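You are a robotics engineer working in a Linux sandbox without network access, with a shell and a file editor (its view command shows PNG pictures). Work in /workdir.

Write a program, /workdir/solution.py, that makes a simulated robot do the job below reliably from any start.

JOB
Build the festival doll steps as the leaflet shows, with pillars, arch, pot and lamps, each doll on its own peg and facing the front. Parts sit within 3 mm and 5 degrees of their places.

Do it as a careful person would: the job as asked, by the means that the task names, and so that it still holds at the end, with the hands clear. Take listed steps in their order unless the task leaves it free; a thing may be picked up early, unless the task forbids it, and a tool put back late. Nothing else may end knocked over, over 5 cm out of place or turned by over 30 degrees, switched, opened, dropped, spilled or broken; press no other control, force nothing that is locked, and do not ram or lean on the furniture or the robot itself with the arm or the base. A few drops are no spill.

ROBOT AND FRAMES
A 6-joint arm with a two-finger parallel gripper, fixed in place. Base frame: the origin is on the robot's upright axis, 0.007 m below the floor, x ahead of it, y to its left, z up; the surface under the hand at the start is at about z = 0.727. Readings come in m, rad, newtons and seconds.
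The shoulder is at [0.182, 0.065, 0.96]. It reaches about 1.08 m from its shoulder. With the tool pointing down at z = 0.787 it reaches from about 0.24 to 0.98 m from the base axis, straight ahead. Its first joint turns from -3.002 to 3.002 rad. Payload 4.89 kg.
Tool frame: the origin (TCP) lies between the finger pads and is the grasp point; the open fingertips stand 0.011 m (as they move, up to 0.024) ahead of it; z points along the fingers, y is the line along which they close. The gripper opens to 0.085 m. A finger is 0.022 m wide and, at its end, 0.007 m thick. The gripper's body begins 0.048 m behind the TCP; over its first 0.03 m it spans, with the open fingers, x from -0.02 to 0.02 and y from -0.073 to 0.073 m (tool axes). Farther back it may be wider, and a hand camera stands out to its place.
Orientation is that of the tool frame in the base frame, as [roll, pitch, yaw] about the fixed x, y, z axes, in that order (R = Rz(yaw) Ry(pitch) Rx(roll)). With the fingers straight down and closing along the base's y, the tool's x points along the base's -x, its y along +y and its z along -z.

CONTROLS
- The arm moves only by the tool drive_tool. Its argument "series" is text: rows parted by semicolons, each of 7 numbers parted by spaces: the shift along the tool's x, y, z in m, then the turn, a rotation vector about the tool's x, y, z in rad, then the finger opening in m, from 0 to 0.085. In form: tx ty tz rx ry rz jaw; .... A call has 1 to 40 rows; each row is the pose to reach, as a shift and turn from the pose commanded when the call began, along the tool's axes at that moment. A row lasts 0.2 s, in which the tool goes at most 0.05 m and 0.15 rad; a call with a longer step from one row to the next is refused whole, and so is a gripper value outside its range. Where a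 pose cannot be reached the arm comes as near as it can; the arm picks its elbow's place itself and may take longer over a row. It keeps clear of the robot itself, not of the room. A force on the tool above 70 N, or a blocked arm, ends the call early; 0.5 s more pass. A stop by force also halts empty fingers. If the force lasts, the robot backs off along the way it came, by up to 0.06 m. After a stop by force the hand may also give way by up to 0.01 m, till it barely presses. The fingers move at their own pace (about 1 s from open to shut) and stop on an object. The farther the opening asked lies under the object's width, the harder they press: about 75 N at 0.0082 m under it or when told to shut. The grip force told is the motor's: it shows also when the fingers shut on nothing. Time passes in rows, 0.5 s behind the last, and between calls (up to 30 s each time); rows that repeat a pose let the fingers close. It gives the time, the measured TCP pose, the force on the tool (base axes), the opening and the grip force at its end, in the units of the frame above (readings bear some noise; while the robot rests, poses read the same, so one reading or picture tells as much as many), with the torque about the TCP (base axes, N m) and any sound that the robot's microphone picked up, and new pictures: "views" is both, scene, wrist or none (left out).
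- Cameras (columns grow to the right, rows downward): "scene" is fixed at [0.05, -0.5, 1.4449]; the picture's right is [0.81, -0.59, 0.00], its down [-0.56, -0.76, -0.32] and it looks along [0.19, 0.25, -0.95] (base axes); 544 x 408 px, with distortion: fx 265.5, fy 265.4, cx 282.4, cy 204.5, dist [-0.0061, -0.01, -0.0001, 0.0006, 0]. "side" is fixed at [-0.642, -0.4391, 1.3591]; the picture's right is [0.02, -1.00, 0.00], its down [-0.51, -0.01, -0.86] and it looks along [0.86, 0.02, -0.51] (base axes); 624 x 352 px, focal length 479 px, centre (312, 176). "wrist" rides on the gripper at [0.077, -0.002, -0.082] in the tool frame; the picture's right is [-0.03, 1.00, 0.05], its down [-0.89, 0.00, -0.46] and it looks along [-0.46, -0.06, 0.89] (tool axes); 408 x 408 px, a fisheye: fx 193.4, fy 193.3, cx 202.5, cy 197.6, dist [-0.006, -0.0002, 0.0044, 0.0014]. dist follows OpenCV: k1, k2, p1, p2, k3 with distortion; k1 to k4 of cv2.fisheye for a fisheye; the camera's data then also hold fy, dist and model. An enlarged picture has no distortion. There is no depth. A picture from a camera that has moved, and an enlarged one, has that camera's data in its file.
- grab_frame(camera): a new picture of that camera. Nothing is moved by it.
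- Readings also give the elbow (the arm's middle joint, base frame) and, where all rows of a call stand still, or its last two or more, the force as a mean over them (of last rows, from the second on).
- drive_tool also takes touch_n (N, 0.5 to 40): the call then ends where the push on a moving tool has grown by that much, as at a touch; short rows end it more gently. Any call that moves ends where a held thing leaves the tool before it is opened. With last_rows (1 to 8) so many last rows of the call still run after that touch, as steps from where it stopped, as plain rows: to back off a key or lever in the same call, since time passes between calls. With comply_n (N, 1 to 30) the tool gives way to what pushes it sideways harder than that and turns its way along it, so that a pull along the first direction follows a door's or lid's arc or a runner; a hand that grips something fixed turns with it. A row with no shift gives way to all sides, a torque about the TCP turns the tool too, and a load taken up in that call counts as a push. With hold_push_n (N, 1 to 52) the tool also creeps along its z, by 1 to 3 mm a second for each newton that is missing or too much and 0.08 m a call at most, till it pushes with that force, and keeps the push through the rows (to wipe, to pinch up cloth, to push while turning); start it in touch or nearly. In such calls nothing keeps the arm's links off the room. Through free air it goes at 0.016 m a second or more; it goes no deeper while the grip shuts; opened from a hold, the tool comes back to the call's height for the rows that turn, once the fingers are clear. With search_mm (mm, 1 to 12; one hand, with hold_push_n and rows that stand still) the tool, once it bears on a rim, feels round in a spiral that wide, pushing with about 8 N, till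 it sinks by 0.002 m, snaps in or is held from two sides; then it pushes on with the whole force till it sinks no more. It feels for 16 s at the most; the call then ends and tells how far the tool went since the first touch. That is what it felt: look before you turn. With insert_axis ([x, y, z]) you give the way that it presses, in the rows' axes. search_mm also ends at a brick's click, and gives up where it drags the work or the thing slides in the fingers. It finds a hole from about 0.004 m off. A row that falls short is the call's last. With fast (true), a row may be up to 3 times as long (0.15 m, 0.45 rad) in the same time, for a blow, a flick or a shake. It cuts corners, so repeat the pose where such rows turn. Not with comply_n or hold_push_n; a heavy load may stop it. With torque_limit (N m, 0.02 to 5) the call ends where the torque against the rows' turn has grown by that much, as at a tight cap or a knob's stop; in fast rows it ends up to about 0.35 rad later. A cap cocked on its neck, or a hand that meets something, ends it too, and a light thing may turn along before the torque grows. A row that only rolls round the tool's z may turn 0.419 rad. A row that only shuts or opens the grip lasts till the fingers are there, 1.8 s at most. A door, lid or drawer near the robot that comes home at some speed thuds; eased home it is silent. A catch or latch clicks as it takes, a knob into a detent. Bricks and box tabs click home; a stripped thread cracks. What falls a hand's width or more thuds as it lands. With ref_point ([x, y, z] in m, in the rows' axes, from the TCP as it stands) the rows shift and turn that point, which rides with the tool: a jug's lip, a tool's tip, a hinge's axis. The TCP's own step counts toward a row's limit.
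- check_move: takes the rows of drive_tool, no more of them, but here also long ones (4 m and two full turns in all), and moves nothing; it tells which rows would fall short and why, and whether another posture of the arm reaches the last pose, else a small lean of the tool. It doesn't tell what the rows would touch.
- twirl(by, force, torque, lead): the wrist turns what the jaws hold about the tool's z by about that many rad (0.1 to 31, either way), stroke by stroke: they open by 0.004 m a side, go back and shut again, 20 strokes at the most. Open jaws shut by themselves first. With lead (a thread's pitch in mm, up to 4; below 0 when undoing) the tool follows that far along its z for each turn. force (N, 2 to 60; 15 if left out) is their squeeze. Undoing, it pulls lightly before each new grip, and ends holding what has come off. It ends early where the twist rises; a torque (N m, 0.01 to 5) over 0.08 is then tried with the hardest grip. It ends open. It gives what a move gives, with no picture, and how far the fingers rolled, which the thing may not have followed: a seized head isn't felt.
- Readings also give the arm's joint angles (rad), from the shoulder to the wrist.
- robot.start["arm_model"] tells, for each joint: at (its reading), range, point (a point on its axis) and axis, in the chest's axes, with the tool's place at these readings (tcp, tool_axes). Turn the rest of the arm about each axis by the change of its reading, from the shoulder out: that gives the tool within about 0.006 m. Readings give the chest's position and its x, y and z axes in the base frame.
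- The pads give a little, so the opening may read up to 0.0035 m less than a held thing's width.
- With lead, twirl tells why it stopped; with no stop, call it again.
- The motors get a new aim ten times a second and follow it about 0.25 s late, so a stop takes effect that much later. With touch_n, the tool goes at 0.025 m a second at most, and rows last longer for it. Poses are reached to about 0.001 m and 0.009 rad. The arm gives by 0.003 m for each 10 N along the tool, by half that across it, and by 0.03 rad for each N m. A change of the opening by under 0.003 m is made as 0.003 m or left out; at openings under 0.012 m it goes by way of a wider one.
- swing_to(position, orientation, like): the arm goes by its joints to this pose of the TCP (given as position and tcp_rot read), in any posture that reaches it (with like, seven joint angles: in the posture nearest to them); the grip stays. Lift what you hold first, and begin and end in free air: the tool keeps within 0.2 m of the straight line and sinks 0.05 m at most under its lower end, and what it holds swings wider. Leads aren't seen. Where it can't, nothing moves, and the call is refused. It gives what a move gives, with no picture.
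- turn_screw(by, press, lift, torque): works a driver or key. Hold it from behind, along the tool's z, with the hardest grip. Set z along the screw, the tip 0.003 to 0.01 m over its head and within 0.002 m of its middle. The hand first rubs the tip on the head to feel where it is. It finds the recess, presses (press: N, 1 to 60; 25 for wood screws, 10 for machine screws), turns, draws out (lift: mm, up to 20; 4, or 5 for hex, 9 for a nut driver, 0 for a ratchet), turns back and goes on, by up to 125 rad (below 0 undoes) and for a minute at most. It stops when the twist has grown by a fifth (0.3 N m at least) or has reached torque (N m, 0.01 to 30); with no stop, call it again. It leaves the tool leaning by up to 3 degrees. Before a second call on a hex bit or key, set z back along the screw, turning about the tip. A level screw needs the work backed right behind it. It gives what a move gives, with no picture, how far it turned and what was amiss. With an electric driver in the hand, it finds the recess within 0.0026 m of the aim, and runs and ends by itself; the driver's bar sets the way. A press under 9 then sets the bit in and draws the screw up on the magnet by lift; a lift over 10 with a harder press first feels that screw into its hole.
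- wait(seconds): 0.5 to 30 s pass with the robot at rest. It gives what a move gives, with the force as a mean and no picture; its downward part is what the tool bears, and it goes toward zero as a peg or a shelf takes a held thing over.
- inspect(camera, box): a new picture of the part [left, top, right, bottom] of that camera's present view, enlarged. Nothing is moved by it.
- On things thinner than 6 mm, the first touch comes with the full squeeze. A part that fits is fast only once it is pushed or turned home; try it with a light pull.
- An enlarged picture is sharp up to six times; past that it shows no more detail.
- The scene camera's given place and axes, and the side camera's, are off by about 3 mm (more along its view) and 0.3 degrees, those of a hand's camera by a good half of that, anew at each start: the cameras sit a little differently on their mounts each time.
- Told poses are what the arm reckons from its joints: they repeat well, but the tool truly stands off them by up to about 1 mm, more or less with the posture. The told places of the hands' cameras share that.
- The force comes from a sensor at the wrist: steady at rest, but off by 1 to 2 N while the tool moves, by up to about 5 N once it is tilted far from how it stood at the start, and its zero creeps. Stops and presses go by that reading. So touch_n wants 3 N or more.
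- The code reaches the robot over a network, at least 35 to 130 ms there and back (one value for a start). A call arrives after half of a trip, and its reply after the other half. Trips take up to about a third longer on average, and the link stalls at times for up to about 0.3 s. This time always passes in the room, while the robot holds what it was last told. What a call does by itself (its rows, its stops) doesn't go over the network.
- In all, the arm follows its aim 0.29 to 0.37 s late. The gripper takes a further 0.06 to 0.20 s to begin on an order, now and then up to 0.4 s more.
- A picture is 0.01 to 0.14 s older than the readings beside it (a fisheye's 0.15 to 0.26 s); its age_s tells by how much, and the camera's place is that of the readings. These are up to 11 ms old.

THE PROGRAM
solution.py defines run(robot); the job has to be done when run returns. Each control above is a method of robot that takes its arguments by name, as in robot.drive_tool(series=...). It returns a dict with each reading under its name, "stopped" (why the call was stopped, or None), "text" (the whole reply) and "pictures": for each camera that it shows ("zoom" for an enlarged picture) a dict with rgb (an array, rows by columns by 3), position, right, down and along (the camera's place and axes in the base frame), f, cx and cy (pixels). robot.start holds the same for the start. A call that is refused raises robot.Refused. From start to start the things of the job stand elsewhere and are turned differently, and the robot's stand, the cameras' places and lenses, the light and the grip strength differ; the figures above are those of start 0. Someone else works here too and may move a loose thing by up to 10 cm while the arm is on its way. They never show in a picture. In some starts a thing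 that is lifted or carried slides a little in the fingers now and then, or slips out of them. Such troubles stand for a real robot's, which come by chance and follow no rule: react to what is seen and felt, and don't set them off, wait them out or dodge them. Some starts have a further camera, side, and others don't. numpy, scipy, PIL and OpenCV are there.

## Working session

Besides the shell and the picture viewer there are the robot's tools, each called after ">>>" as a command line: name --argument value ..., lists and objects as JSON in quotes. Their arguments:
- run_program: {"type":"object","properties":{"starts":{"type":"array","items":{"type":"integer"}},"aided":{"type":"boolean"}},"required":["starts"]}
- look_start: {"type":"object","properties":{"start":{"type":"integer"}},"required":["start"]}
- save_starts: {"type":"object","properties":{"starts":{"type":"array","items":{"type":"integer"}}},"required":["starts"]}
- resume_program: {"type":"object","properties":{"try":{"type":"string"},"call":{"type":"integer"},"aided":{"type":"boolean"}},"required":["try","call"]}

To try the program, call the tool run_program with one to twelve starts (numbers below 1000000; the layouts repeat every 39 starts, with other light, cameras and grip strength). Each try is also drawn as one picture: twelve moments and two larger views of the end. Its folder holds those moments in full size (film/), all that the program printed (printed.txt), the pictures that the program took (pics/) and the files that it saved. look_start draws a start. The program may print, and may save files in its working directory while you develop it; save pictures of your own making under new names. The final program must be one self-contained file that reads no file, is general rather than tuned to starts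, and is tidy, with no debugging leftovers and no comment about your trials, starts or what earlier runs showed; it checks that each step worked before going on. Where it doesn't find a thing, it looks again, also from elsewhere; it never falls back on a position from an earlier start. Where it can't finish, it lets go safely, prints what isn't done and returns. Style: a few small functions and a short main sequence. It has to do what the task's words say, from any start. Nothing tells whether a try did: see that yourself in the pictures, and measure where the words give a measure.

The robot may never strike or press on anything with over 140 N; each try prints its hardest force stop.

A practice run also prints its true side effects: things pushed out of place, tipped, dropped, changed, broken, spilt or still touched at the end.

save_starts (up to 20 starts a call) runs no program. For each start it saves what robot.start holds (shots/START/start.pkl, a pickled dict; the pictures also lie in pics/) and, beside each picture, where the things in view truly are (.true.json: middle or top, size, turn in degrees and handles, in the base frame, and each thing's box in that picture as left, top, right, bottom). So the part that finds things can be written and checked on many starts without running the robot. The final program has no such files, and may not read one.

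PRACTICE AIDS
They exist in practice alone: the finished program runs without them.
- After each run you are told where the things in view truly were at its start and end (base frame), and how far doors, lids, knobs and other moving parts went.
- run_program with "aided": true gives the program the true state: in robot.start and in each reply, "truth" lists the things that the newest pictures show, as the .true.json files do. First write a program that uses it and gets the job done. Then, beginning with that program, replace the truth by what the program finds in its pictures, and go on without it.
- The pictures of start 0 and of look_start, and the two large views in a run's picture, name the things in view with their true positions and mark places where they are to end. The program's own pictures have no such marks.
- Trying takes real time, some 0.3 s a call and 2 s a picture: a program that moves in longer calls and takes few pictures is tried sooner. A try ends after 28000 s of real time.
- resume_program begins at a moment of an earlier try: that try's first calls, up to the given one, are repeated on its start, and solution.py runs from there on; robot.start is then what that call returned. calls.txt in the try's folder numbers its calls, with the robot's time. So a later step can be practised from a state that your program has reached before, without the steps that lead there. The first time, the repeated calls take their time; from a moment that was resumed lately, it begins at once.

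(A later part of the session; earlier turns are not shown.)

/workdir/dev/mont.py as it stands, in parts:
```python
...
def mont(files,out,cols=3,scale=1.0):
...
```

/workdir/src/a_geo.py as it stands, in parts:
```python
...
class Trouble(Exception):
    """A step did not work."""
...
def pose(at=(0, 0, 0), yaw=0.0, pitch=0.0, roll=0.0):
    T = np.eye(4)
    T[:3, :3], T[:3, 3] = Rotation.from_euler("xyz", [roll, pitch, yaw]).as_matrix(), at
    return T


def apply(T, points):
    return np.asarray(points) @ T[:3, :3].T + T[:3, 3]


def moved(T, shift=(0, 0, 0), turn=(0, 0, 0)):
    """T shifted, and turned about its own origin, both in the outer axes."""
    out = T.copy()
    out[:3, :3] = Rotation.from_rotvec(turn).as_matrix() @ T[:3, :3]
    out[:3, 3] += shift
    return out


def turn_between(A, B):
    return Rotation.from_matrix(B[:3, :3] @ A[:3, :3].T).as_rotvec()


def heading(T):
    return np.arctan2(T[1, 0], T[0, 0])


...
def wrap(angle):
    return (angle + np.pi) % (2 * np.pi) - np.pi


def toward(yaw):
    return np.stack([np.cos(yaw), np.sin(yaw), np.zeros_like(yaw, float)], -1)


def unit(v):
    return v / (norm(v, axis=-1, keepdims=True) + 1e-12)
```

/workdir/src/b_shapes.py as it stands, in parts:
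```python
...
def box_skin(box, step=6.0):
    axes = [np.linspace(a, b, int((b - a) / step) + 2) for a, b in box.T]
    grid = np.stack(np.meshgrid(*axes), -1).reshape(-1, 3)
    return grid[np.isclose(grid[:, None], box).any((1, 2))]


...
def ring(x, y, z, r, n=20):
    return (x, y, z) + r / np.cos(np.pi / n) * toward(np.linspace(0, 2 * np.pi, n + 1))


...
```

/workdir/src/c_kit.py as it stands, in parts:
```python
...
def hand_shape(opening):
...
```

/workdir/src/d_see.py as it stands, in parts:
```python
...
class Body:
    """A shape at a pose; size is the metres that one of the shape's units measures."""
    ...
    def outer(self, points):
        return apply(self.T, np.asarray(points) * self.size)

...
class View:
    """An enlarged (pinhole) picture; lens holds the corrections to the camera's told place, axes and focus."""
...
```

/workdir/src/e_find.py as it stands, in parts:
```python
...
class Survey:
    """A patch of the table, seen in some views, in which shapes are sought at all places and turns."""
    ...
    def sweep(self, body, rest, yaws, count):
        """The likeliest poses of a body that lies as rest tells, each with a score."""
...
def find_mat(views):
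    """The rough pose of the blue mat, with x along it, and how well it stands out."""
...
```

View /workdir/v/a.png

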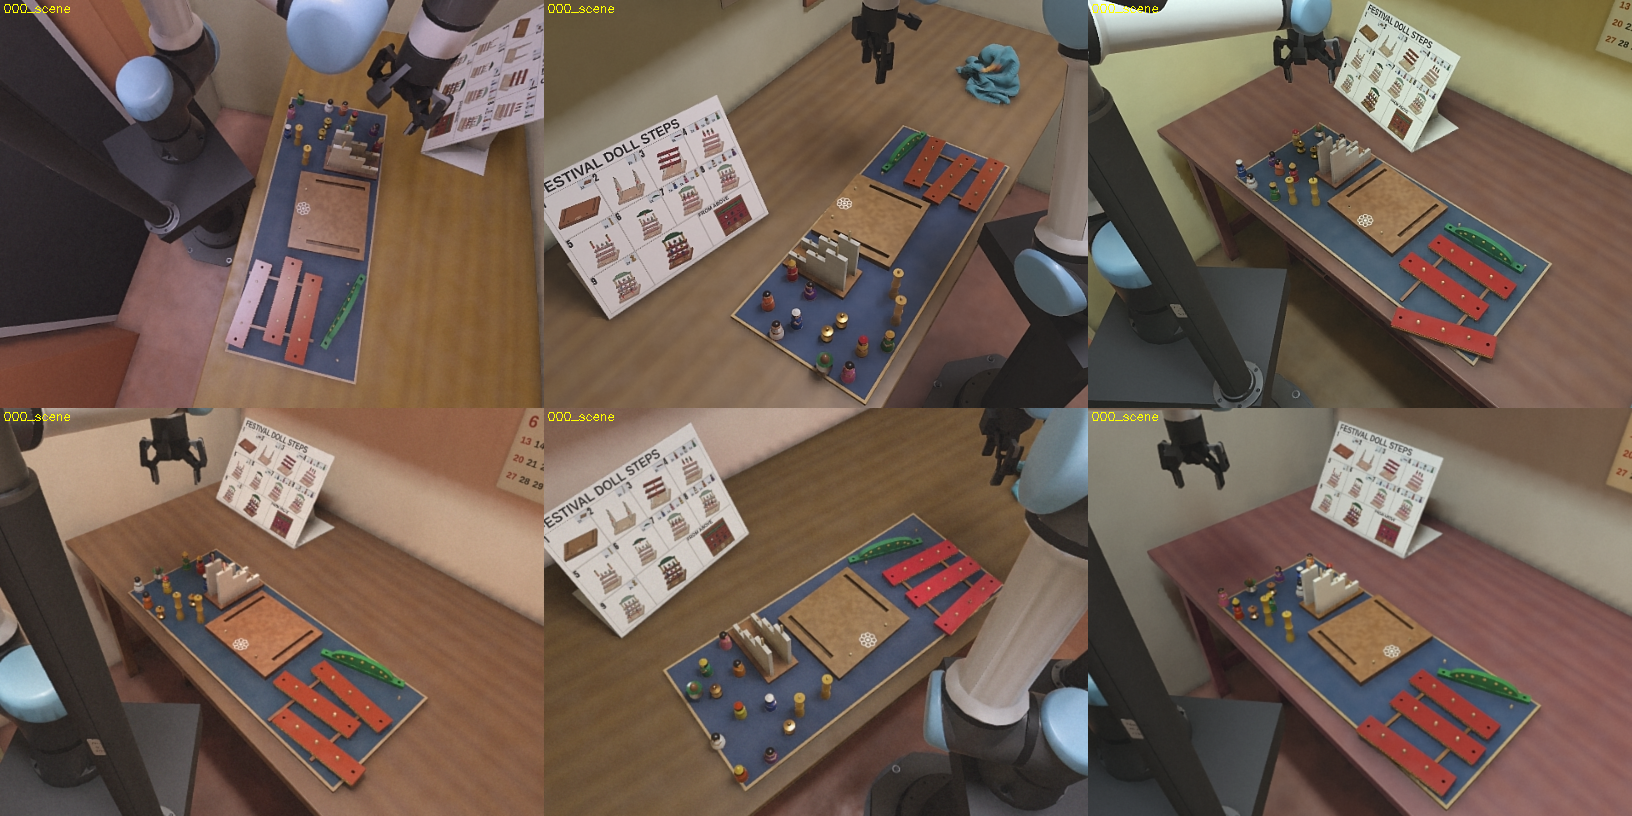

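View /workdir/v/b.png

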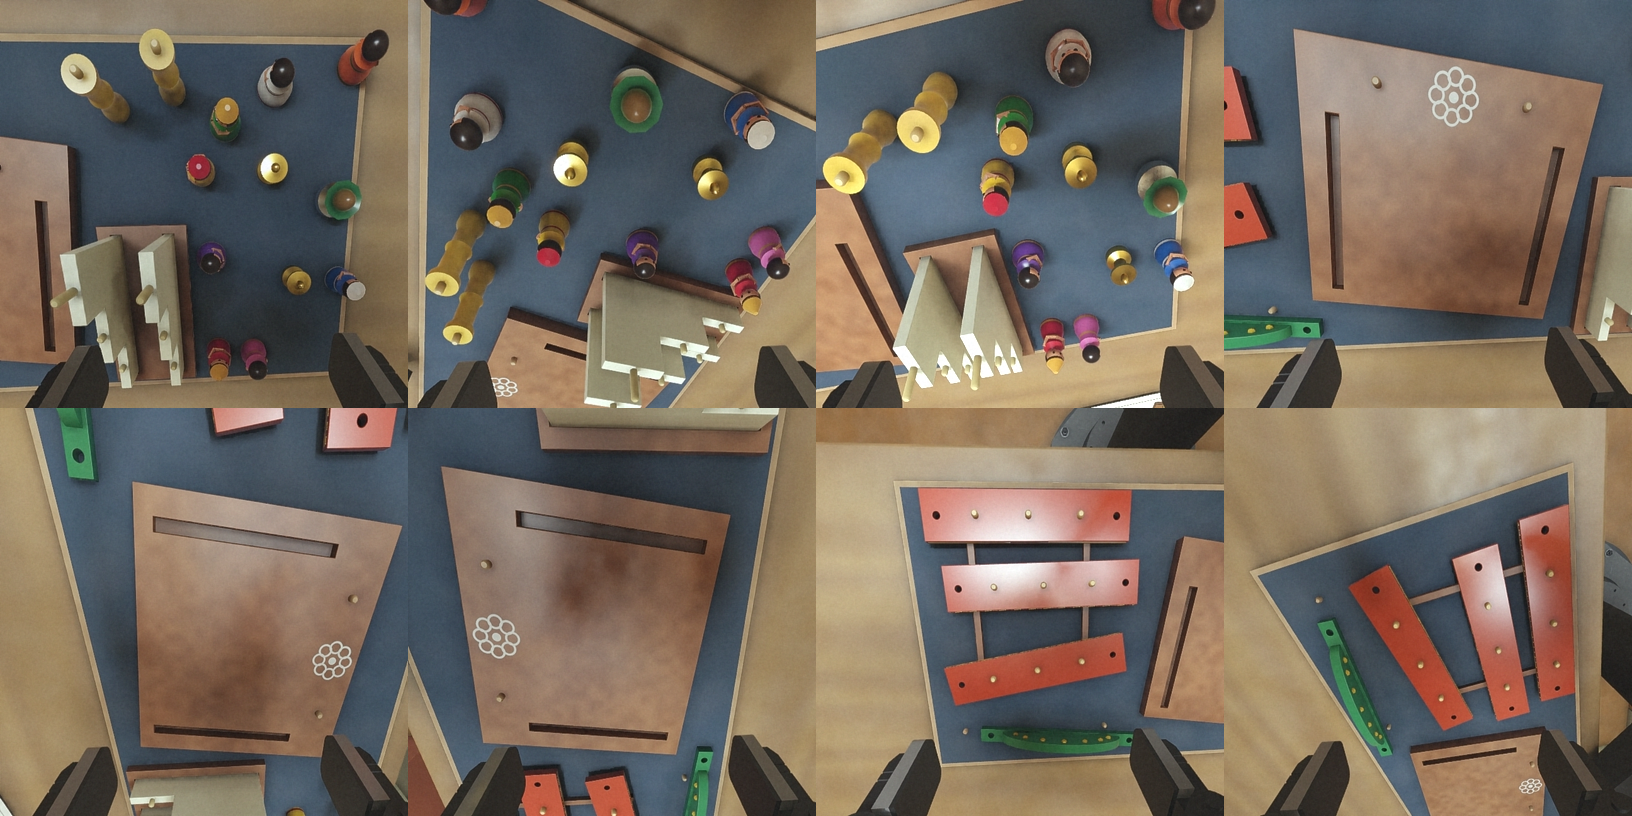

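```bash
cd /workdir && cat > src/f_arm.py <<'EOF'
# ---------------------------------------------------------------- the arm

OPEN, FIRST_AXIS = 0.085, np.array([0.06, 0, 0])


def hand_pose(at, yaw, lean=0.0):
    """The tool pointing down, with its camera on the side of yaw and leaning that way."""
    return pose(at, yaw, lean, np.pi)


def wrist(T):
    """For a tool pose: the angles of the first and last joint, and the middles of the wrist's links."""
    last = T[:3, 3] - 0.242 * T[:3, 2]
    x, y, _ = last - FIRST_AXIS
    swing = np.arctan2(y, x) - np.arcsin(min(0.134 / np.hypot(x, y), 1))
    across = toward(swing + np.pi / 2)
    back = unit(np.cross(across, T[:3, 2]))
    roll = np.arctan2(np.cross(back, T[:3, 0]) @ T[:3, 2], back @ T[:3, 0])
    links = np.array([(0, 0), (0.06, 0), (0.12, 0), (0.1, -0.07), (0.1, -0.14)]) @ [back, across]
    return swing, roll, last + links


def reachable(T):
    _, roll, links = wrist(T)
    return abs(roll) < 2.95 and 0.22 < norm((links[0] - FIRST_AXIS)[:2]) < 0.86


def way(A, B, step=0.04):
    """Poses on the straight way from A to B, turning the way round that the last joint allows."""
    (swing_a, roll_a, _), (swing_b, roll_b, _) = wrist(A), wrist(B)
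    by_joints = (swing_b - swing_a) - (roll_b - roll_a)
    yaw = UP * (by_joints + wrap(heading(B) - heading(A) - by_joints))
    shift, lean = B[:3, 3] - A[:3, 3], turn_between(A, moved(B, turn=-yaw))
    n = int(max(norm(shift) / step, (norm(yaw) + norm(lean)) / 0.14)) + 1
    return [moved(moved(A, shift * t, lean * t), turn=yaw * t) for t in np.arange(1, n + 1) / n]


class Arm:
    def __init__(self, robot):
        self.robot, self.jaw, self.lens = robot, OPEN, np.zeros(7)
        self.read(robot.start)
        self.fisheye = View(robot.start["pictures"]["wrist"])
        self.mount = inverse(self.T) @ self.fisheye.T

    def read(self, reply):
        self.T, self.width = pose(reply["position"], *reply["tcp_rot"][::-1]), reply["width"]
        self.force = np.array(reply["ft_force"])
        return reply.get("stopped")

    def drive(self, poses, **options):
        """Runs through the poses; returns why the arm stopped short, if it did."""
        origin = self.T
        for k in range(0, len(poses), 40):
            steps = [inverse(origin) @ T for T in poses[k:k + 40]]
            rows = [(*S[:3, 3], *turn_between(np.eye(4), S), self.jaw) for S in steps]
            series = "; ".join(" ".join(f"{value:.6f}" for value in row) for row in rows)
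            stopped = self.read(self.robot.drive_tool(series=series, **options))
            if stopped:
                return stopped
            origin = origin @ steps[-1]
        return None

    def go(self, *goals, step=0.04):
        """Goes straight from goal to goal through free air."""
        stopped = self.drive([T for A, B in zip((self.T, *goals), goals) for T in way(A, B, step) + [B]] + [goals[-1]])
        if stopped:
            raise Trouble(f"the arm stopped: {stopped}")
        if norm((goals[-1] - self.T)[:3, 3]) > 0.01 or norm(turn_between(self.T, goals[-1])) > 0.05:
            raise Trouble("the arm fell short of its goal")

    def settle(self, goal):
        """Goes to a nearby goal as exactly as the arm can."""
        for _ in range(4):
            if norm((goal - self.T)[:3, 3]) > 0.25 * MM or norm(turn_between(self.T, goal)) > 0.002:
                self.go(goal, step=0.015)

    def feel(self, shift, force, step=4 * MM):
        """Moves slowly by a shift, or until the tool meets that force."""
        return self.drive(way(self.T, moved(self.T, shift), step), touch_n=force)

    def grip(self, opening):
        if opening != self.jaw:
            self.jaw = opening
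            self.drive([self.T] * 3)

    def look(self, points):
        """An enlarged picture of the hand's camera that takes in these points."""
        c = apply(inverse(self.T @ self.mount), points)
        angle = np.arctan2(norm(c[:, :2], axis=1), c[:, 2])
        uv = self.fisheye.centre + self.fisheye.f * angle[:, None] * unit(c[:, :2])
        half = int(np.clip(np.ptp(uv, axis=0).max() / 2 + 6, 34, 110))
        u, v = np.clip((uv.min(0) + uv.max(0)) / 2, half, len(self.fisheye.rgb) - half).astype(int).tolist()
        reply = self.robot.inspect(camera="wrist", box=[u - half, v - half, u + half, v + half])
        return View(reply["pictures"]["zoom"], self.lens, Body(hand_shape(round(self.width / MM)), self.T))

    def viewpoint(self, target, distance, yaw, slant, lean=0.0):
        """The tool pose from which the camera sees the target from the side of yaw, at a slant from above."""
        T = hand_pose(target + distance * (np.sin(slant) * toward(yaw) + np.cos(slant) * UP), yaw, lean)
        return moved(T, -T[:3, :3] @ self.mount[:3, 3])


EOF
cat > dev/p1.py <<'EOF'
import pickle
def run(robot):
    arm = Arm(robot)
    pics=[]
    def look(P,tag):
        v=arm.look(P); pics.append((tag,v.raw,arm.T.copy(),arm.width)); return v
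    init=View.__init__
    def ni(s,p,*a,**k): init(s,p,*a,**k); s.raw=p
    View.__init__=ni
    q, mat = find_mat([View(robot.start["pictures"]["scene"])])
    if mat[:2,1] @ (mat[:2,3]-FIRST_AXIS[:2]) > 0: mat = mat @ pose(yaw=np.pi)
    yaw = heading(mat)+np.pi/2
    views=[]
    for u,sl in [(-.29,30),(-.1,30),(.1,30),(.29,30),(.29,-8),(.1,-8),(-.1,-8),(-.29,-8)]:
        sl*=DEG
        arm.go(arm.viewpoint(apply(mat,(u,0,0)),0.33/np.cos(sl),yaw,sl))
        views.append(look(apply(mat,ring(u,0,0,0.2)),'survey'))
    sv=Survey(views,mat,MAT+0.14,4*MM); best=[]
    for k in range(4):
        b=Body(KIT['plinth'],None,KIT_SIZE)
        for sc,b.T in sv.sweep(b,np.eye(4),(90*k+np.arange(0,90,3))*DEG,1):
            q=fit(b,views,[5*MM,5*MM,8*MM,0,0,.05,.03]+[0]*7,12*MM,lens=arm.lens)
            best.append((q,sc,b))
    print([(round(q,2),round(float(s),2)) for q,s,b in best])
    b=max(best,key=lambda x:x[0])[2]
    c=b.outer((0,0,18)); home=wrist(hand_pose(c,0))[0]+np.pi
    for a,lean in [(-135,20),(-80,-20),(-25,20),(30,-20),(85,20),(140,-20)]:
        T=arm.viewpoint(c,0.28,home+a*DEG,(lean+10)*DEG,lean*DEG)
        T[2,3]=max(T[2,3],b.T[2,3]+0.19)
        print(reachable(T),wrist(T)[:2])
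        if reachable(T):
            arm.go(T); look(b.outer(box_skin(b.shape.box,300)),'cal')
    pickle.dump(dict(pics=pics,mat=mat,start=robot.start),open('data.pkl','wb'))
EOF
cat src/*.py dev/p1.py > solution.py
```

```text
(no output)
```

>>> run_program --starts '[0,3,5,9,17,35,22,12]' --aided true

```text
start 0: the program crashed; ended at 3 s after 1 calls; force stops 0; side effects: none; picture: runs/009_start0/film.png
truly, at the start (base frame, m): doll steps plinth middle [0.28, -0.407, 0.748], turned -137.0 degrees; white stepped side middle [0.415, -0.337, 0.805], turned 41.0 degrees; white stepped side middle [0.45, -0.307, 0.805], turned 41.0 degrees; red tread middle [-0.026, -0.464, 0.751], turned 34.0 degrees; red tread middle [0.045, -0.508, 0.751], turned 38.0 degrees; red tread middle [0.062, -0.572, 0.751], turned 38.0 degrees; gold pillar middle [0.325, -0.237, 0.781], turned -53.0 degrees; gold pillar middle [0.346, -0.172, 0.781], turned 162.0 degrees; green arch middle [0.15, -0.618, 0.757], turned -160.0 degrees; white doll middle [0.502, -0.132, 0.758], turned 115.0 degrees; orange doll middle [0.529, -0.169, 0.761], turned -24.0 degrees; purple doll middle [0.557, -0.283, 0.758], turned -154.0 degrees; blue doll middle [0.337, -0.134, 0.763], turned 67.0 degrees; pink doll middle [0.389, -0.081, 0.762], turned 27.0 degrees; yellow doll middle [0.526, -0.216, 0.763], turned 94.0 degrees; red doll middle [0.525, -0.329, 0.767], turned -129.0 degrees
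truly, at the end (base frame, m): doll steps plinth middle [0.28, -0.407, 0.748], turned -137.0 degrees; white stepped side middle [0.415, -0.337, 0.805], turned 41.0 degrees; white stepped side middle [0.45, -0.307, 0.805], turned 41.0 degrees; red tread middle [-0.026, -0.464, 0.751], turned 34.0 degrees; red tread middle [0.045, -0.508, 0.751], turned 38.0 degrees; red tread middle [0.062, -0.572, 0.751], turned 38.0 degrees; gold pillar middle [0.325, -0.237, 0.781], turned -53.0 degrees; gold pillar middle [0.346, -0.172, 0.781], turned 162.0 degrees; green arch middle [0.15, -0.618, 0.757], turned -160.0 degrees; white doll middle [0.502, -0.132, 0.758], turned 115.0 degrees; orange doll middle [0.529, -0.169, 0.761], turned -24.0 degrees; purple doll middle [0.557, -0.283, 0.758], turned -154.0 degrees; blue doll middle [0.337, -0.134, 0.763], turned 67.0 degrees; pink doll middle [0.389, -0.081, 0.762], turned 27.0 degrees; yellow doll middle [0.526, -0.216, 0.763], turned 94.0 degrees; red doll middle [0.525, -0.329, 0.767], turned -129.0 degrees
Traceback (most recent call last):
  File "solution.py", line 651, in run
    arm.go(arm.viewpoint(apply(mat,(u,0,0)),0.33/np.cos(sl),yaw,sl))
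    ~~~~~~^^^^^^^^^^^^^^^^^^^^^^^^^^^^^^^^^^^^^^^^^^^^^^^^^^^^^^^^^^
  File "solution.py", line 603, in go
    raise Trouble("the arm fell short of its goal")
<run_path>.Trouble: the arm fell short of its goal

start 3: the program crashed; ended at 3 s after 1 calls; force stops 0; side effects: none; picture: runs/009_start3/film.png
truly, at the start (base frame, m): doll steps plinth middle [0.37, -0.258, 0.739], turned -126.0 degrees; white stepped side middle [0.501, -0.158, 0.8], turned 48.0 degrees; white stepped side middle [0.535, -0.121, 0.8], turned 48.0 degrees; red tread middle [0.07, -0.344, 0.743], turned 51.0 degrees; red tread middle [0.094, -0.416, 0.743], turned 53.0 degrees; red tread middle [0.175, -0.462, 0.743], turned 60.0 degrees; gold pillar middle [0.367, -0.061, 0.774], turned -69.0 degrees; gold pillar middle [0.392, -0.004, 0.774], turned 61.0 degrees; green arch middle [0.248, -0.512, 0.749], turned 69.0 degrees; white doll middle [0.539, -0.069, 0.75], turned 136.0 degrees; orange doll middle [0.491, 0.119, 0.753], turned 35.0 degrees; purple doll middle [0.667, -0.058, 0.75], turned -73.0 degrees; blue doll middle [0.428, 0.037, 0.755], turned -96.0 degrees; pink doll middle [0.614, 0.042, 0.754], turned 95.0 degrees; yellow doll middle [0.625, -0.105, 0.755], turned 110.0 degrees; red doll middle [0.567, -0.015, 0.759], turned 159.0 degrees
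truly, at the end (base frame, m): doll steps plinth middle [0.37, -0.258, 0.739], turned -126.0 degrees; white stepped side middle [0.501, -0.158, 0.8], turned 48.0 degrees; white stepped side middle [0.535, -0.121, 0.8], turned 48.0 degrees; red tread middle [0.07, -0.344, 0.743], turned 51.0 degrees; red tread middle [0.094, -0.416, 0.743], turned 53.0 degrees; red tread middle [0.175, -0.462, 0.743], turned 60.0 degrees; gold pillar middle [0.367, -0.061, 0.774], turned -69.0 degrees; gold pillar middle [0.392, -0.004, 0.774], turned 61.0 degrees; green arch middle [0.248, -0.512, 0.749], turned 69.0 degrees; white doll middle [0.539, -0.069, 0.75], turned 136.0 degrees; orange doll middle [0.491, 0.119, 0.753], turned 35.0 degrees; purple doll middle [0.667, -0.058, 0.75], turned -73.0 degrees; blue doll middle [0.428, 0.037, 0.755], turned -96.0 degrees; pink doll middle [0.614, 0.042, 0.754], turned 95.0 degrees; yellow doll middle [0.625, -0.105, 0.755], turned 110.0 degrees; red doll middle [0.567, -0.015, 0.759], turned 159.0 degrees
Traceback (most recent call last):
  File "solution.py", line 651, in run
    arm.go(arm.viewpoint(apply(mat,(u,0,0)),0.33/np.cos(sl),yaw,sl))
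    ~~~~~~^^^^^^^^^^^^^^^^^^^^^^^^^^^^^^^^^^^^^^^^^^^^^^^^^^^^^^^^^^
  File "solution.py", line 603, in go
    raise Trouble("the arm fell short of its goal")
<run_path>.Trouble: the arm fell short of its goal

start 5: the program ran to its end; ended at 45 s after 28 calls; force stops 0; side effects: none; picture: runs/009_start5/film.png
truly, at the start (base frame, m): doll steps plinth middle [0.408, -0.429, 0.738], turned -133.0 degrees; white stepped side middle [0.54, -0.329, 0.798], turned 50.0 degrees; white stepped side middle [0.571, -0.292, 0.798], turned 50.0 degrees; red tread middle [0.061, -0.549, 0.741], turned 71.0 degrees; red tread middle [0.173, -0.556, 0.742], turned 50.0 degrees; red tread middle [0.228, -0.624, 0.742], turned 50.0 degrees; gold pillar middle [0.419, -0.242, 0.773], turned -122.0 degrees; gold pillar middle [0.42, -0.182, 0.773], turned 13.0 degrees; green arch middle [0.285, -0.661, 0.748], turned -127.0 degrees; white doll middle [0.475, -0.06, 0.749], turned -158.0 degrees; orange doll middle [0.528, -0.127, 0.752], turned 22.0 degrees; purple doll middle [0.564, -0.103, 0.749], turned 170.0 degrees; blue doll middle [0.516, -0.024, 0.755], turned 55.0 degrees; pink doll middle [0.637, -0.294, 0.753], turned -111.0 degrees; yellow doll middle [0.652, -0.157, 0.755], turned -59.0 degrees; red doll middle [0.503, -0.172, 0.758], turned 116.0 degrees
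truly, at the end (base frame, m): doll steps plinth middle [0.408, -0.429, 0.738], turned -133.0 degrees; white stepped side middle [0.54, -0.329, 0.798], turned 50.0 degrees; white stepped side middle [0.571, -0.292, 0.798], turned 50.0 degrees; red tread middle [0.061, -0.549, 0.741], turned 71.0 degrees; red tread middle [0.173, -0.556, 0.742], turned 50.0 degrees; red tread middle [0.228, -0.624, 0.742], turned 50.0 degrees; gold pillar middle [0.419, -0.242, 0.773], turned -122.0 degrees; gold pillar middle [0.42, -0.182, 0.773], turned 13.0 degrees; green arch middle [0.285, -0.661, 0.748], turned -127.0 degrees; white doll middle [0.475, -0.06, 0.749], turned -158.0 degrees; orange doll middle [0.528, -0.127, 0.752], turned 22.0 degrees; purple doll middle [0.564, -0.103, 0.749], turned 170.0 degrees; blue doll middle [0.516, -0.024, 0.755], turned 55.0 degrees; pink doll middle [0.637, -0.294, 0.753], turned -111.0 degrees; yellow doll middle [0.652, -0.157, 0.755], turned -59.0 degrees; red doll middle [0.503, -0.172, 0.758], turned 116.0 degrees
[(0.88, 0.69), (0.88, 0.61), (0.77, 0.63), (0.78, 0.57)]
True (np.float64(-1.0044979513412802), np.float64(2.5169833647459474))
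True (np.float64(-1.4488740251075254), np.float64(1.0566959445596245))
True (np.float64(-1.0216883980875124), np.float64(0.5228284519386929))
True (np.float64(-1.007273589453251), np.float64(-0.3737414216476217))
True (np.float64(-1.3608673413488686), np.float64(-1.717631274970946))
True (np.float64(-0.865219896949959), np.float64(-2.2025251286073546))

start 9: the program ran to its end; ended at 45 s after 28 calls; force stops 0; side effects: none; picture: runs/009_start9/film.png
truly, at the start (base frame, m): doll steps plinth middle [0.435, -0.338, 0.733], turned -135.0 degrees; white stepped side middle [0.58, -0.268, 0.791], turned 43.0 degrees; white stepped side middle [0.614, -0.236, 0.791], turned 43.0 degrees; red tread middle [0.118, -0.451, 0.736], turned 46.0 degrees; red tread middle [0.217, -0.455, 0.736], turned 49.0 degrees; red tread middle [0.241, -0.533, 0.736], turned 39.0 degrees; gold pillar middle [0.477, -0.172, 0.766], turned 35.0 degrees; gold pillar middle [0.487, -0.116, 0.766], turned -126.0 degrees; green arch middle [0.322, -0.572, 0.742], turned 61.0 degrees; white doll middle [0.6, 0.02, 0.744], turned 152.0 degrees; orange doll middle [0.53, -0.021, 0.746], turned 121.0 degrees; purple doll middle [0.723, -0.178, 0.744], turned 88.0 degrees; blue doll middle [0.606, -0.174, 0.748], turned 72.0 degrees; pink doll middle [0.681, -0.213, 0.747], turned -157.0 degrees; yellow doll middle [0.593, -0.063, 0.748], turned -117.0 degrees; red doll middle [0.682, -0.147, 0.752], turned 163.0 degrees
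truly, at the end (base frame, m): doll steps plinth middle [0.435, -0.338, 0.733], turned -135.0 degrees; white stepped side middle [0.58, -0.268, 0.791], turned 43.0 degrees; white stepped side middle [0.614, -0.236, 0.791], turned 43.0 degrees; red tread middle [0.118, -0.451, 0.736], turned 46.0 degrees; red tread middle [0.217, -0.455, 0.736], turned 49.0 degrees; red tread middle [0.241, -0.533, 0.736], turned 39.0 degrees; gold pillar middle [0.477, -0.172, 0.766], turned 35.0 degrees; gold pillar middle [0.487, -0.116, 0.766], turned -126.0 degrees; green arch middle [0.322, -0.572, 0.742], turned 61.0 degrees; white doll middle [0.6, 0.02, 0.744], turned 152.0 degrees; orange doll middle [0.53, -0.021, 0.746], turned 121.0 degrees; purple doll middle [0.723, -0.178, 0.744], turned 88.0 degrees; blue doll middle [0.606, -0.174, 0.748], turned 72.0 degrees; pink doll middle [0.681, -0.213, 0.747], turned -157.0 degrees; yellow doll middle [0.593, -0.063, 0.748], turned -117.0 degrees; red doll middle [0.682, -0.147, 0.752], turned 163.0 degrees
[(0.59, 0.5), (0.91, 0.7), (0.56, 0.51), (0.8, 0.67)]
True (np.float64(-0.8522806618066474), np.float64(2.534251768028166))
True (np.float64(-1.3494823885289193), np.float64(1.0203376488537161))
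True (np.float64(-0.882194020402083), np.float64(0.5275625186171967))
True (np.float64(-0.8694347610460895), np.float64(-0.3706626226569139))
True (np.float64(-1.2497698375518331), np.float64(-1.7425883371542212))
True (np.float64(-0.6914452122418198), np.float64(-2.1624640747392108))

start 17: the program ran to its end; ended at 43 s after 28 calls; force stops 0; side effects: none; picture: runs/009_start17/film.png
truly, at the start (base frame, m): doll steps plinth middle [0.37, -0.313, 0.734], turned -134.0 degrees; white stepped side middle [0.532, -0.253, 0.792], turned 42.0 degrees; white stepped side middle [0.567, -0.222, 0.792], turned 42.0 degrees; red tread middle [0.042, -0.43, 0.737], turned -149.0 degrees; red tread middle [0.156, -0.438, 0.737], turned 41.0 degrees; red tread middle [0.194, -0.495, 0.737], turned 42.0 degrees; gold pillar middle [0.406, -0.136, 0.767], turned 7.0 degrees; gold pillar middle [0.454, -0.103, 0.767], turned 2.0 degrees; green arch middle [0.179, -0.589, 0.743], turned -161.0 degrees; white doll middle [0.566, 0.0, 0.744], turned -99.0 degrees; orange doll middle [0.519, -0.018, 0.747], turned -140.0 degrees; purple doll middle [0.647, -0.087, 0.744], turned 157.0 degrees; blue doll middle [0.632, -0.22, 0.749], turned -22.0 degrees; pink doll middle [0.561, -0.163, 0.748], turned 43.0 degrees; yellow doll middle [0.48, -0.025, 0.749], turned 151.0 degrees; red doll middle [0.607, -0.114, 0.753], turned -67.0 degrees
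truly, at the end (base frame, m): doll steps plinth middle [0.37, -0.313, 0.734], turned -134.0 degrees; white stepped side middle [0.532, -0.253, 0.792], turned 42.0 degrees; white stepped side middle [0.567, -0.222, 0.792], turned 42.0 degrees; red tread middle [0.042, -0.43, 0.737], turned -149.0 degrees; red tread middle [0.156, -0.438, 0.737], turned 41.0 degrees; red tread middle [0.194, -0.495, 0.737], turned 42.0 degrees; gold pillar middle [0.406, -0.136, 0.767], turned 7.0 degrees; gold pillar middle [0.454, -0.103, 0.767], turned 2.0 degrees; green arch middle [0.179, -0.589, 0.743], turned -161.0 degrees; white doll middle [0.566, 0.0, 0.744], turned -99.0 degrees; orange doll middle [0.519, -0.018, 0.747], turned -140.0 degrees; purple doll middle [0.647, -0.087, 0.744], turned 157.0 degrees; blue doll middle [0.632, -0.22, 0.749], turned -22.0 degrees; pink doll middle [0.561, -0.163, 0.748], turned 43.0 degrees; yellow doll middle [0.48, -0.025, 0.749], turned 151.0 degrees; red doll middle [0.607, -0.114, 0.753], turned -67.0 degrees
[(0.89, 0.41), (0.89, 0.62), (0.78, 0.4), (0.78, 0.59)]
True (np.float64(-0.9291390472092631), np.float64(2.557108753196124))
True (np.float64(-1.4880545635839133), np.float64(0.9809029765013754))
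True (np.float64(-0.9555541471960987), np.float64(0.5536764548133294))
True (np.float64(-0.961201053594799), np.float64(-0.36259513037179614))
True (np.float64(-1.3988303446184238), np.float64(-1.7943404515311039))
True (np.float64(-0.7515589267771874), np.float64(-2.121255422719456))

start 35: the program ran to its end; ended at 44 s after 28 calls; force stops 0; side effects: none; picture: runs/009_start35/film.png
truly, at the start (base frame, m): doll steps plinth middle [0.426, -0.361, 0.734], turned -45.0 degrees; white stepped side middle [0.545, -0.267, 0.792], turned 49.0 degrees; white stepped side middle [0.575, -0.232, 0.792], turned 49.0 degrees; red tread middle [0.116, -0.45, 0.738], turned 54.0 degrees; red tread middle [0.183, -0.511, 0.738], turned 52.0 degrees; red tread middle [0.242, -0.547, 0.738], turned 49.0 degrees; gold pillar middle [0.406, -0.172, 0.767], turned -23.0 degrees; gold pillar middle [0.456, -0.108, 0.767], turned 169.0 degrees; green arch middle [0.297, -0.615, 0.743], turned -109.0 degrees; white doll middle [0.578, -0.164, 0.745], turned 67.0 degrees; orange doll middle [0.693, -0.169, 0.747], turned -95.0 degrees; purple doll middle [0.634, -0.092, 0.745], turned -145.0 degrees; blue doll middle [0.624, -0.155, 0.749], turned 58.0 degrees; pink doll middle [0.519, 0.027, 0.748], turned -23.0 degrees; yellow doll middle [0.646, -0.232, 0.749], turned 51.0 degrees; red doll middle [0.473, -0.027, 0.753], turned 98.0 degrees
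truly, at the end (base frame, m): doll steps plinth middle [0.426, -0.361, 0.734], turned -45.0 degrees; white stepped side middle [0.545, -0.267, 0.792], turned 49.0 degrees; white stepped side middle [0.575, -0.232, 0.792], turned 49.0 degrees; red tread middle [0.116, -0.45, 0.738], turned 54.0 degrees; red tread middle [0.183, -0.511, 0.738], turned 52.0 degrees; red tread middle [0.242, -0.547, 0.738], turned 49.0 degrees; gold pillar middle [0.406, -0.172, 0.767], turned -23.0 degrees; gold pillar middle [0.456, -0.108, 0.767], turned 169.0 degrees; green arch middle [0.297, -0.615, 0.743], turned -109.0 degrees; white doll middle [0.578, -0.164, 0.745], turned 67.0 degrees; orange doll middle [0.693, -0.169, 0.747], turned -95.0 degrees; purple doll middle [0.634, -0.092, 0.745], turned -145.0 degrees; blue doll middle [0.624, -0.155, 0.749], turned 58.0 degrees; pink doll middle [0.519, 0.027, 0.748], turned -23.0 degrees; yellow doll middle [0.646, -0.232, 0.749], turned 51.0 degrees; red doll middle [0.473, -0.027, 0.753], turned 98.0 degrees
[(0.76, 0.54), (0.85, 0.59), (0.85, 0.56), (0.76, 0.56)]
True (np.float64(-0.8809070676975665), np.float64(2.537672317614415))
True (np.float64(-1.3611458308160338), np.float64(1.041430595209967))
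True (np.float64(-0.9121532504828228), np.float64(0.529658126238832))
True (np.float64(-0.9092749009704041), np.float64(-0.3780489097729803))
True (np.float64(-1.2869810046333885), np.float64(-1.7479907089108344))
True (np.float64(-0.7464138776520344), np.float64(-2.18586673049208))

start 22: the program ran to its end; ended at 43 s after 28 calls; force stops 0; side effects: none; picture: runs/009_start22/film.png
truly, at the start (base frame, m): doll steps plinth middle [0.36, -0.339, 0.741], turned -137.0 degrees; white stepped side middle [0.525, -0.278, 0.799], turned 39.0 degrees; white stepped side middle [0.562, -0.248, 0.799], turned 39.0 degrees; red tread middle [0.064, -0.389, 0.744], turned 45.0 degrees; red tread middle [0.114, -0.453, 0.744], turned 35.0 degrees; red tread middle [0.162, -0.51, 0.744], turned 32.0 degrees; gold pillar middle [0.403, -0.155, 0.774], turned -138.0 degrees; gold pillar middle [0.457, -0.115, 0.774], turned 96.0 degrees; green arch middle [0.246, -0.552, 0.75], turned 21.0 degrees; white doll middle [0.618, -0.049, 0.752], turned 151.0 degrees; orange doll middle [0.59, -0.205, 0.754], turned -79.0 degrees; purple doll middle [0.511, -0.023, 0.752], turned 180.0 degrees; blue doll middle [0.518, -0.127, 0.756], turned -40.0 degrees; pink doll middle [0.626, -0.271, 0.755], turned -60.0 degrees; yellow doll middle [0.578, -0.109, 0.756], turned 11.0 degrees; red doll middle [0.565, 0.014, 0.76], turned 21.0 degrees
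truly, at the end (base frame, m): doll steps plinth middle [0.36, -0.339, 0.741], turned -137.0 degrees; white stepped side middle [0.525, -0.278, 0.799], turned 39.0 degrees; white stepped side middle [0.562, -0.248, 0.799], turned 39.0 degrees; red tread middle [0.064, -0.389, 0.744], turned 45.0 degrees; red tread middle [0.114, -0.453, 0.744], turned 35.0 degrees; red tread middle [0.162, -0.51, 0.744], turned 32.0 degrees; gold pillar middle [0.403, -0.155, 0.774], turned -138.0 degrees; gold pillar middle [0.457, -0.115, 0.774], turned 96.0 degrees; green arch middle [0.246, -0.552, 0.75], turned 21.0 degrees; white doll middle [0.618, -0.049, 0.752], turned 151.0 degrees; orange doll middle [0.59, -0.205, 0.754], turned -79.0 degrees; purple doll middle [0.511, -0.023, 0.752], turned 180.0 degrees; blue doll middle [0.518, -0.127, 0.756], turned -40.0 degrees; pink doll middle [0.626, -0.271, 0.755], turned -60.0 degrees; yellow doll middle [0.578, -0.109, 0.756], turned 11.0 degrees; red doll middle [0.565, 0.014, 0.76], turned 21.0 degrees
[(0.91, 0.46), (0.91, 0.69), (0.8, 0.44), (0.8, 0.64)]
True (np.float64(-0.9763964005879072), np.float64(2.555139136487875))
True (np.float64(-1.5348664194251547), np.float64(0.9792938314890304))
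True (np.float64(-1.0076156084646357), np.float64(0.5470368602534055))
True (np.float64(-1.0072246464949313), np.float64(-0.36334106696352175))
True (np.float64(-1.4358499195734271), np.float64(-1.7856378604651524))
True (np.float64(-0.7938390332516498), np.float64(-2.1182029765208203))

start 12: the program ran to its end; ended at 42 s after 28 calls; force stops 0; side effects: none; picture: runs/009_start12/film.png
truly, at the start (base frame, m): doll steps plinth middle [0.392, -0.326, 0.749], turned -126.0 degrees; white stepped side middle [0.555, -0.237, 0.811], turned 48.0 degrees; white stepped side middle [0.588, -0.2, 0.811], turned 48.0 degrees; red tread middle [0.106, -0.433, 0.753], turned 57.0 degrees; red tread middle [0.169, -0.47, 0.753], turned 51.0 degrees; red tread middle [0.243, -0.524, 0.753], turned 59.0 degrees; gold pillar middle [0.431, -0.116, 0.784], turned -82.0 degrees; gold pillar middle [0.421, -0.069, 0.784], turned 112.0 degrees; green arch middle [0.297, -0.591, 0.759], turned 48.0 degrees; white doll middle [0.553, 0.067, 0.761], turned -92.0 degrees; orange doll middle [0.517, 0.015, 0.764], turned -10.0 degrees; purple doll middle [0.583, -0.151, 0.761], turned 119.0 degrees; blue doll middle [0.672, -0.216, 0.766], turned -154.0 degrees; pink doll middle [0.585, -0.059, 0.765], turned 29.0 degrees; yellow doll middle [0.622, -0.092, 0.766], turned -158.0 degrees; red doll middle [0.69, -0.179, 0.77], turned -32.0 degrees
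truly, at the end (base frame, m): doll steps plinth middle [0.392, -0.326, 0.749], turned -126.0 degrees; white stepped side middle [0.555, -0.237, 0.811], turned 48.0 degrees; white stepped side middle [0.588, -0.2, 0.811], turned 48.0 degrees; red tread middle [0.106, -0.433, 0.753], turned 57.0 degrees; red tread middle [0.169, -0.47, 0.753], turned 51.0 degrees; red tread middle [0.243, -0.524, 0.753], turned 59.0 degrees; gold pillar middle [0.431, -0.116, 0.784], turned -82.0 degrees; gold pillar middle [0.421, -0.069, 0.784], turned 112.0 degrees; green arch middle [0.297, -0.591, 0.759], turned 48.0 degrees; white doll middle [0.553, 0.067, 0.761], turned -92.0 degrees; orange doll middle [0.517, 0.015, 0.764], turned -10.0 degrees; purple doll middle [0.583, -0.151, 0.761], turned 119.0 degrees; blue doll middle [0.672, -0.216, 0.766], turned -154.0 degrees; pink doll middle [0.585, -0.059, 0.765], turned 29.0 degrees; yellow doll middle [0.622, -0.092, 0.766], turned -158.0 degrees; red doll middle [0.69, -0.179, 0.77], turned -32.0 degrees
[(0.39, 0.38), (0.92, 0.52), (0.41, 0.39), (0.81, 0.48)]
True (np.float64(-0.9020459508285319), np.float64(2.5487223608039202))
True (np.float64(-1.4358413591956125), np.float64(0.9978892929950733))
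True (np.float64(-0.9350783873758942), np.float64(0.5388904677769512))
True (np.float64(-0.9312490756706658), np.float64(-0.36805676989332403))
True (np.float64(-1.34054734453517), np.float64(-1.7703978116073524))
True (np.float64(-0.7331171252886584), np.float64(-2.138982854841508))
```

```bash
cd /workdir; cut -c1-400 runs/009_start0/calls.txt; ls runs/009_start0 runs/009_start5; cat > dev/t3.py <<'EOF'
from dev.lib import *
class R: pass
for i in (0,3,5):
    r=R(); r.start=pickle.load(open(f'shots/{i}/start.pkl','rb')); arm=Arm(r)
    q, mat = find_mat([View(r.start["pictures"]["scene"])])
    if mat[:2,1] @ (mat[:2,3]-FIRST_AXIS[:2]) > 0: mat = mat @ pose(yaw=np.pi)
    T=arm.viewpoint(apply(mat,(-.29,0,0)),0.33/np.cos(.52),heading(mat)+np.pi/2,.52)
    print(mat[:3,3],heading(mat),T[:3,3],wrist(T)[:2],reachable(T),norm((T[:3,3]-FIRST_AXIS)[:2]))
print(r.start['arm_model'])
EOF
python3 -m dev.t3
```

```text
1 3.2 s drive_tool
runs/009_start0:
calls.txt
film
film.png
pics
printed.txt
solution.py

runs/009_start5:
calls.txt
data.pkl
film
film.png
pics
printed.txt
solution.py
[ 0.25 -0.41  0.73] 0.7330382858376184 [-0.0396 -0.5189  0.9789] (np.float64(-2.0168193103179894), np.float64(-1.1790612693607112)) True 0.5283701594145426
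[ 0.34 -0.23  0.73] 0.8377580409572782 [ 0.0621 -0.3773  0.9792] (np.float64(-1.928226900301573), np.float64(-1.1951886144639547)) True 0.37727470221787557
[ 0.38 -0.42  0.73] 0.8726646259971649 [ 0.1118 -0.573   0.9764] (np.float64(-1.7157659203591102), np.float64(-1.0176342195613781)) True 0.5753093782789244
{'at': [-0.77091, 0.0288, 0.0, 1.77203, 1.80135, 1.57097, -0.77109], 'range': [[-2.96706, 2.96706], [-1.65806, 1.95477], [0.0, 0.0], [0.03491, 2.86234], [-1.15192, 4.76475], [-2.96706, 2.96706], [-3.05433, 3.05433]], 'point': [[0.06, 0.0, 0.0], [0.1562, 0.099, 0.0], [0.1562, 0.099, 0.0], [0.0736, -0.0035, 0.4248], [0.3474, -0.2695, 0.3354], [0.4359, -0.1784, 0.3354], [0.5076, -0.2481, 0.2355]], 'axis': [[0.0, 0.0, 1.0], [0.6968, 0.7172, 0.0], [0.0, 0.0, 0.0], [0.6968, 0.7172, 0.0], [-0.6968, -0.7172, 0.0], [-0.7172, 0.6968, -0.0004], [0.0002, -0.0004, -1.0]], 'slides': [False, False, False, False, False, False, False], 'tcp': [0.5077, -0.2482, 0.0934], 'tool_axes': [[-1.0, -0.0001, -0.0002], [-0.0001, 1.0, -0.0004], [0.0002, -0.0004, -1.0]]}
```

```bash
cd /workdir && cat > dev/p2.py <<'EOF'
def run(robot):
    arm = Arm(robot)
    rd=arm.read
    def read(o):
        print(o['text'][:700].replace('\n',' | ')); return rd(o)
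    arm.read=read
    q, mat = find_mat([View(robot.start["pictures"]["scene"])])
    if mat[:2,1] @ (mat[:2,3]-FIRST_AXIS[:2]) > 0: mat = mat @ pose(yaw=np.pi)
    yaw = heading(mat)+np.pi/2
    T=arm.viewpoint(apply(mat,(-.29,0,0)),0.33/np.cos(.52),yaw,.52)
    S=inverse(arm.T)@T
    print(T[:3,3],robot.start['pictures']['scene']['position'])
    o=robot.check_move(series=' '.join('%f'%v for v in (*S[:3,3],*turn_between(np.eye(4),S),0.085)))
    print({k:v for k,v in o.items() if k not in('truth','pictures')})
    try: arm.go(T)
    except Trouble as e: print(e)
EOF
cat src/*.py dev/p2.py > solution.py
```

```text
(no output)
```

>>> run_program --starts '[3]' --aided true

```text
start 3: the program ran to its end; ended at 3 s after 2 calls; force stops 0; side effects: none; picture: runs/010_start3/film.png
truly, at the start (base frame, m): doll steps plinth middle [0.37, -0.258, 0.739], turned -126.0 degrees; white stepped side middle [0.501, -0.158, 0.8], turned 48.0 degrees; white stepped side middle [0.535, -0.121, 0.8], turned 48.0 degrees; red tread middle [0.07, -0.344, 0.743], turned 51.0 degrees; red tread middle [0.094, -0.416, 0.743], turned 53.0 degrees; red tread middle [0.175, -0.462, 0.743], turned 60.0 degrees; gold pillar middle [0.367, -0.061, 0.774], turned -69.0 degrees; gold pillar middle [0.392, -0.004, 0.774], turned 61.0 degrees; green arch middle [0.248, -0.512, 0.749], turned 69.0 degrees; white doll middle [0.539, -0.069, 0.75], turned 136.0 degrees; orange doll middle [0.491, 0.119, 0.753], turned 35.0 degrees; purple doll middle [0.667, -0.058, 0.75], turned -73.0 degrees; blue doll middle [0.428, 0.037, 0.755], turned -96.0 degrees; pink doll middle [0.614, 0.042, 0.754], turned 95.0 degrees; yellow doll middle [0.625, -0.105, 0.755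], turned 110.0 degrees; red doll middle [0.567, -0.015, 0.759], turned 159.0 degrees
truly, at the end (base frame, m): doll steps plinth middle [0.37, -0.258, 0.739], turned -126.0 degrees; white stepped side middle [0.501, -0.158, 0.8], turned 48.0 degrees; white stepped side middle [0.535, -0.121, 0.8], turned 48.0 degrees; red tread middle [0.07, -0.344, 0.743], turned 51.0 degrees; red tread middle [0.094, -0.416, 0.743], turned 53.0 degrees; red tread middle [0.175, -0.462, 0.743], turned 60.0 degrees; gold pillar middle [0.367, -0.061, 0.774], turned -69.0 degrees; gold pillar middle [0.392, -0.004, 0.774], turned 61.0 degrees; green arch middle [0.248, -0.512, 0.749], turned 69.0 degrees; white doll middle [0.539, -0.069, 0.75], turned 136.0 degrees; orange doll middle [0.491, 0.119, 0.753], turned 35.0 degrees; purple doll middle [0.667, -0.058, 0.75], turned -73.0 degrees; blue doll middle [0.428, 0.037, 0.755], turned -96.0 degrees; pink doll middle [0.614, 0.042, 0.754], turned 95.0 degrees; yellow doll middle [0.625, -0.105, 0.755], turned 110.0 degrees; red doll middle [0.567, -0.015, 0.759], turned 159.0 degrees
[ 0.06214096 -0.37726863  0.9792022 ] [0.4523 0.5178 1.583 ]
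{'stopped': None, 'text': "would fall short: row 1 (row 1: the arm would meet the robot's body; short by 0.029 m and 0.052 rad; no clear posture reaches the last pose from here; it does with the tool turned by [-0.192, 0.175, 0.0] rad about the base axes)", 'would fall short': "row 1 (row 1: the arm would meet the robot's body; short by 0.029 m and 0.052 rad; no clear posture reaches the last pose from here; it does with the tool turned by [-0.192, 0.175, 0.0] rad about the base axes)"}
clock: 3.1 | position: [0.0924, -0.377, 0.9817] | tcp_rot: [-3.14, 0.005, 2.461] | ft_force: [0.3, -0.7, -0.4] | torque: [0.11, 0.04, -0.01] | width: 0.0853 | finger_force: 0.0 | joint angles: [-1.85, -0.264, 0.0, 2.22, 1.958, 1.567, -1.169] | elbow: [0.0972, 0.1051, 1.3699] | out of reach, approached as far as the arm can: row 11 (row 11: the arm would meet the robot's body; short by 0.03 m and 0.052 rad) | joints allow a turn about the tool's z of: [4.189, -1.745] | chest position: [0.0001, -0.0002, 0.9599] | chest axes: [[1.0, -0.0001, 0.0], [0.0001, 1.0, 0.0], [0.0, 0.0, 1.0]]
the arm fell short of its goal
```

```bash
cd /workdir && ls runs/010_start3/film; python3 -c "
from dev.mont import mont
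import glob,pickle
fs=sorted(glob.glob('runs/010_start3/film/*'))[-1:]+sorted(glob.glob('runs/009_start0/film/*'))[-1:]+['shots/3/pics/000_scene.png','shots/0/pics/000_side.png']
mont(fs,'v/a.png',2)
for i in range(39):
    s=pickle.load(open(f'shots/{i}/start.pkl','rb')); print(i,s['pictures']['scene']['position'].round(2),end=' ')
"
```

```text
00_0s.png
01_0s.png
02_0s.png
03_0s.png
04_0s.png
05_0s.png
06_3s.png
07_3s.png
08_3s.png
09_3s.png
10_3s.png
11_3s.png
0 [ 0.05 -0.5   1.44] 1 [0.72 0.36 1.6 ] 2 [0.3  0.45 1.58] 3 [0.45 0.52 1.58] 4 [ 0.61 -0.63  1.66] 5 [-0.38 -0.42  1.63] 6 [-0.72 -0.55  1.69] 7 [0.45 0.44 1.66] 8 [-0.05 -0.69  1.69] 9 [-0.34 -0.35  1.54] 10 [0.54 0.26 1.58] 11 [0.7  0.39 1.47] 12 [0.45 0.53 1.46] 13 [0.87 0.28 1.73] 14 [0.33 0.46 1.43] 15 [-0.29 -0.33  1.6 ] 16 [ 0.09 -1.    1.67] 17 [0.9  0.16 1.74] 18 [-0.15 -1.    1.41] 19 [0.38 0.49 1.41] 20 [0.62 0.31 1.68] 21 [0.52 0.38 1.48] 22 [0.45 0.22 1.64] 23 [-0.41 -0.66  1.41] 24 [-0.34 -0.67  1.55] 25 [-0.35 -0.34  1.62] 26 [0.66 0.18 1.67] 27 [-0.62 -0.44  1.75] 28 [0.51 0.36 1.71] 29 [0.6  0.45 1.65] 30 [-0.29 -0.25  1.54] 31 [-0.08  0.57  1.39] 32 [0.48 0.57 1.47] 33 [-0.01 -0.86  1.51] 34 [0.59 0.47 1.65] 35 [-0.35 -0.42  1.5 ] 36 [-0.44 -0.45  1.55] 37 [0.35 0.65 1.68] 38 [ 0.32 -0.82  1.78] 
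```

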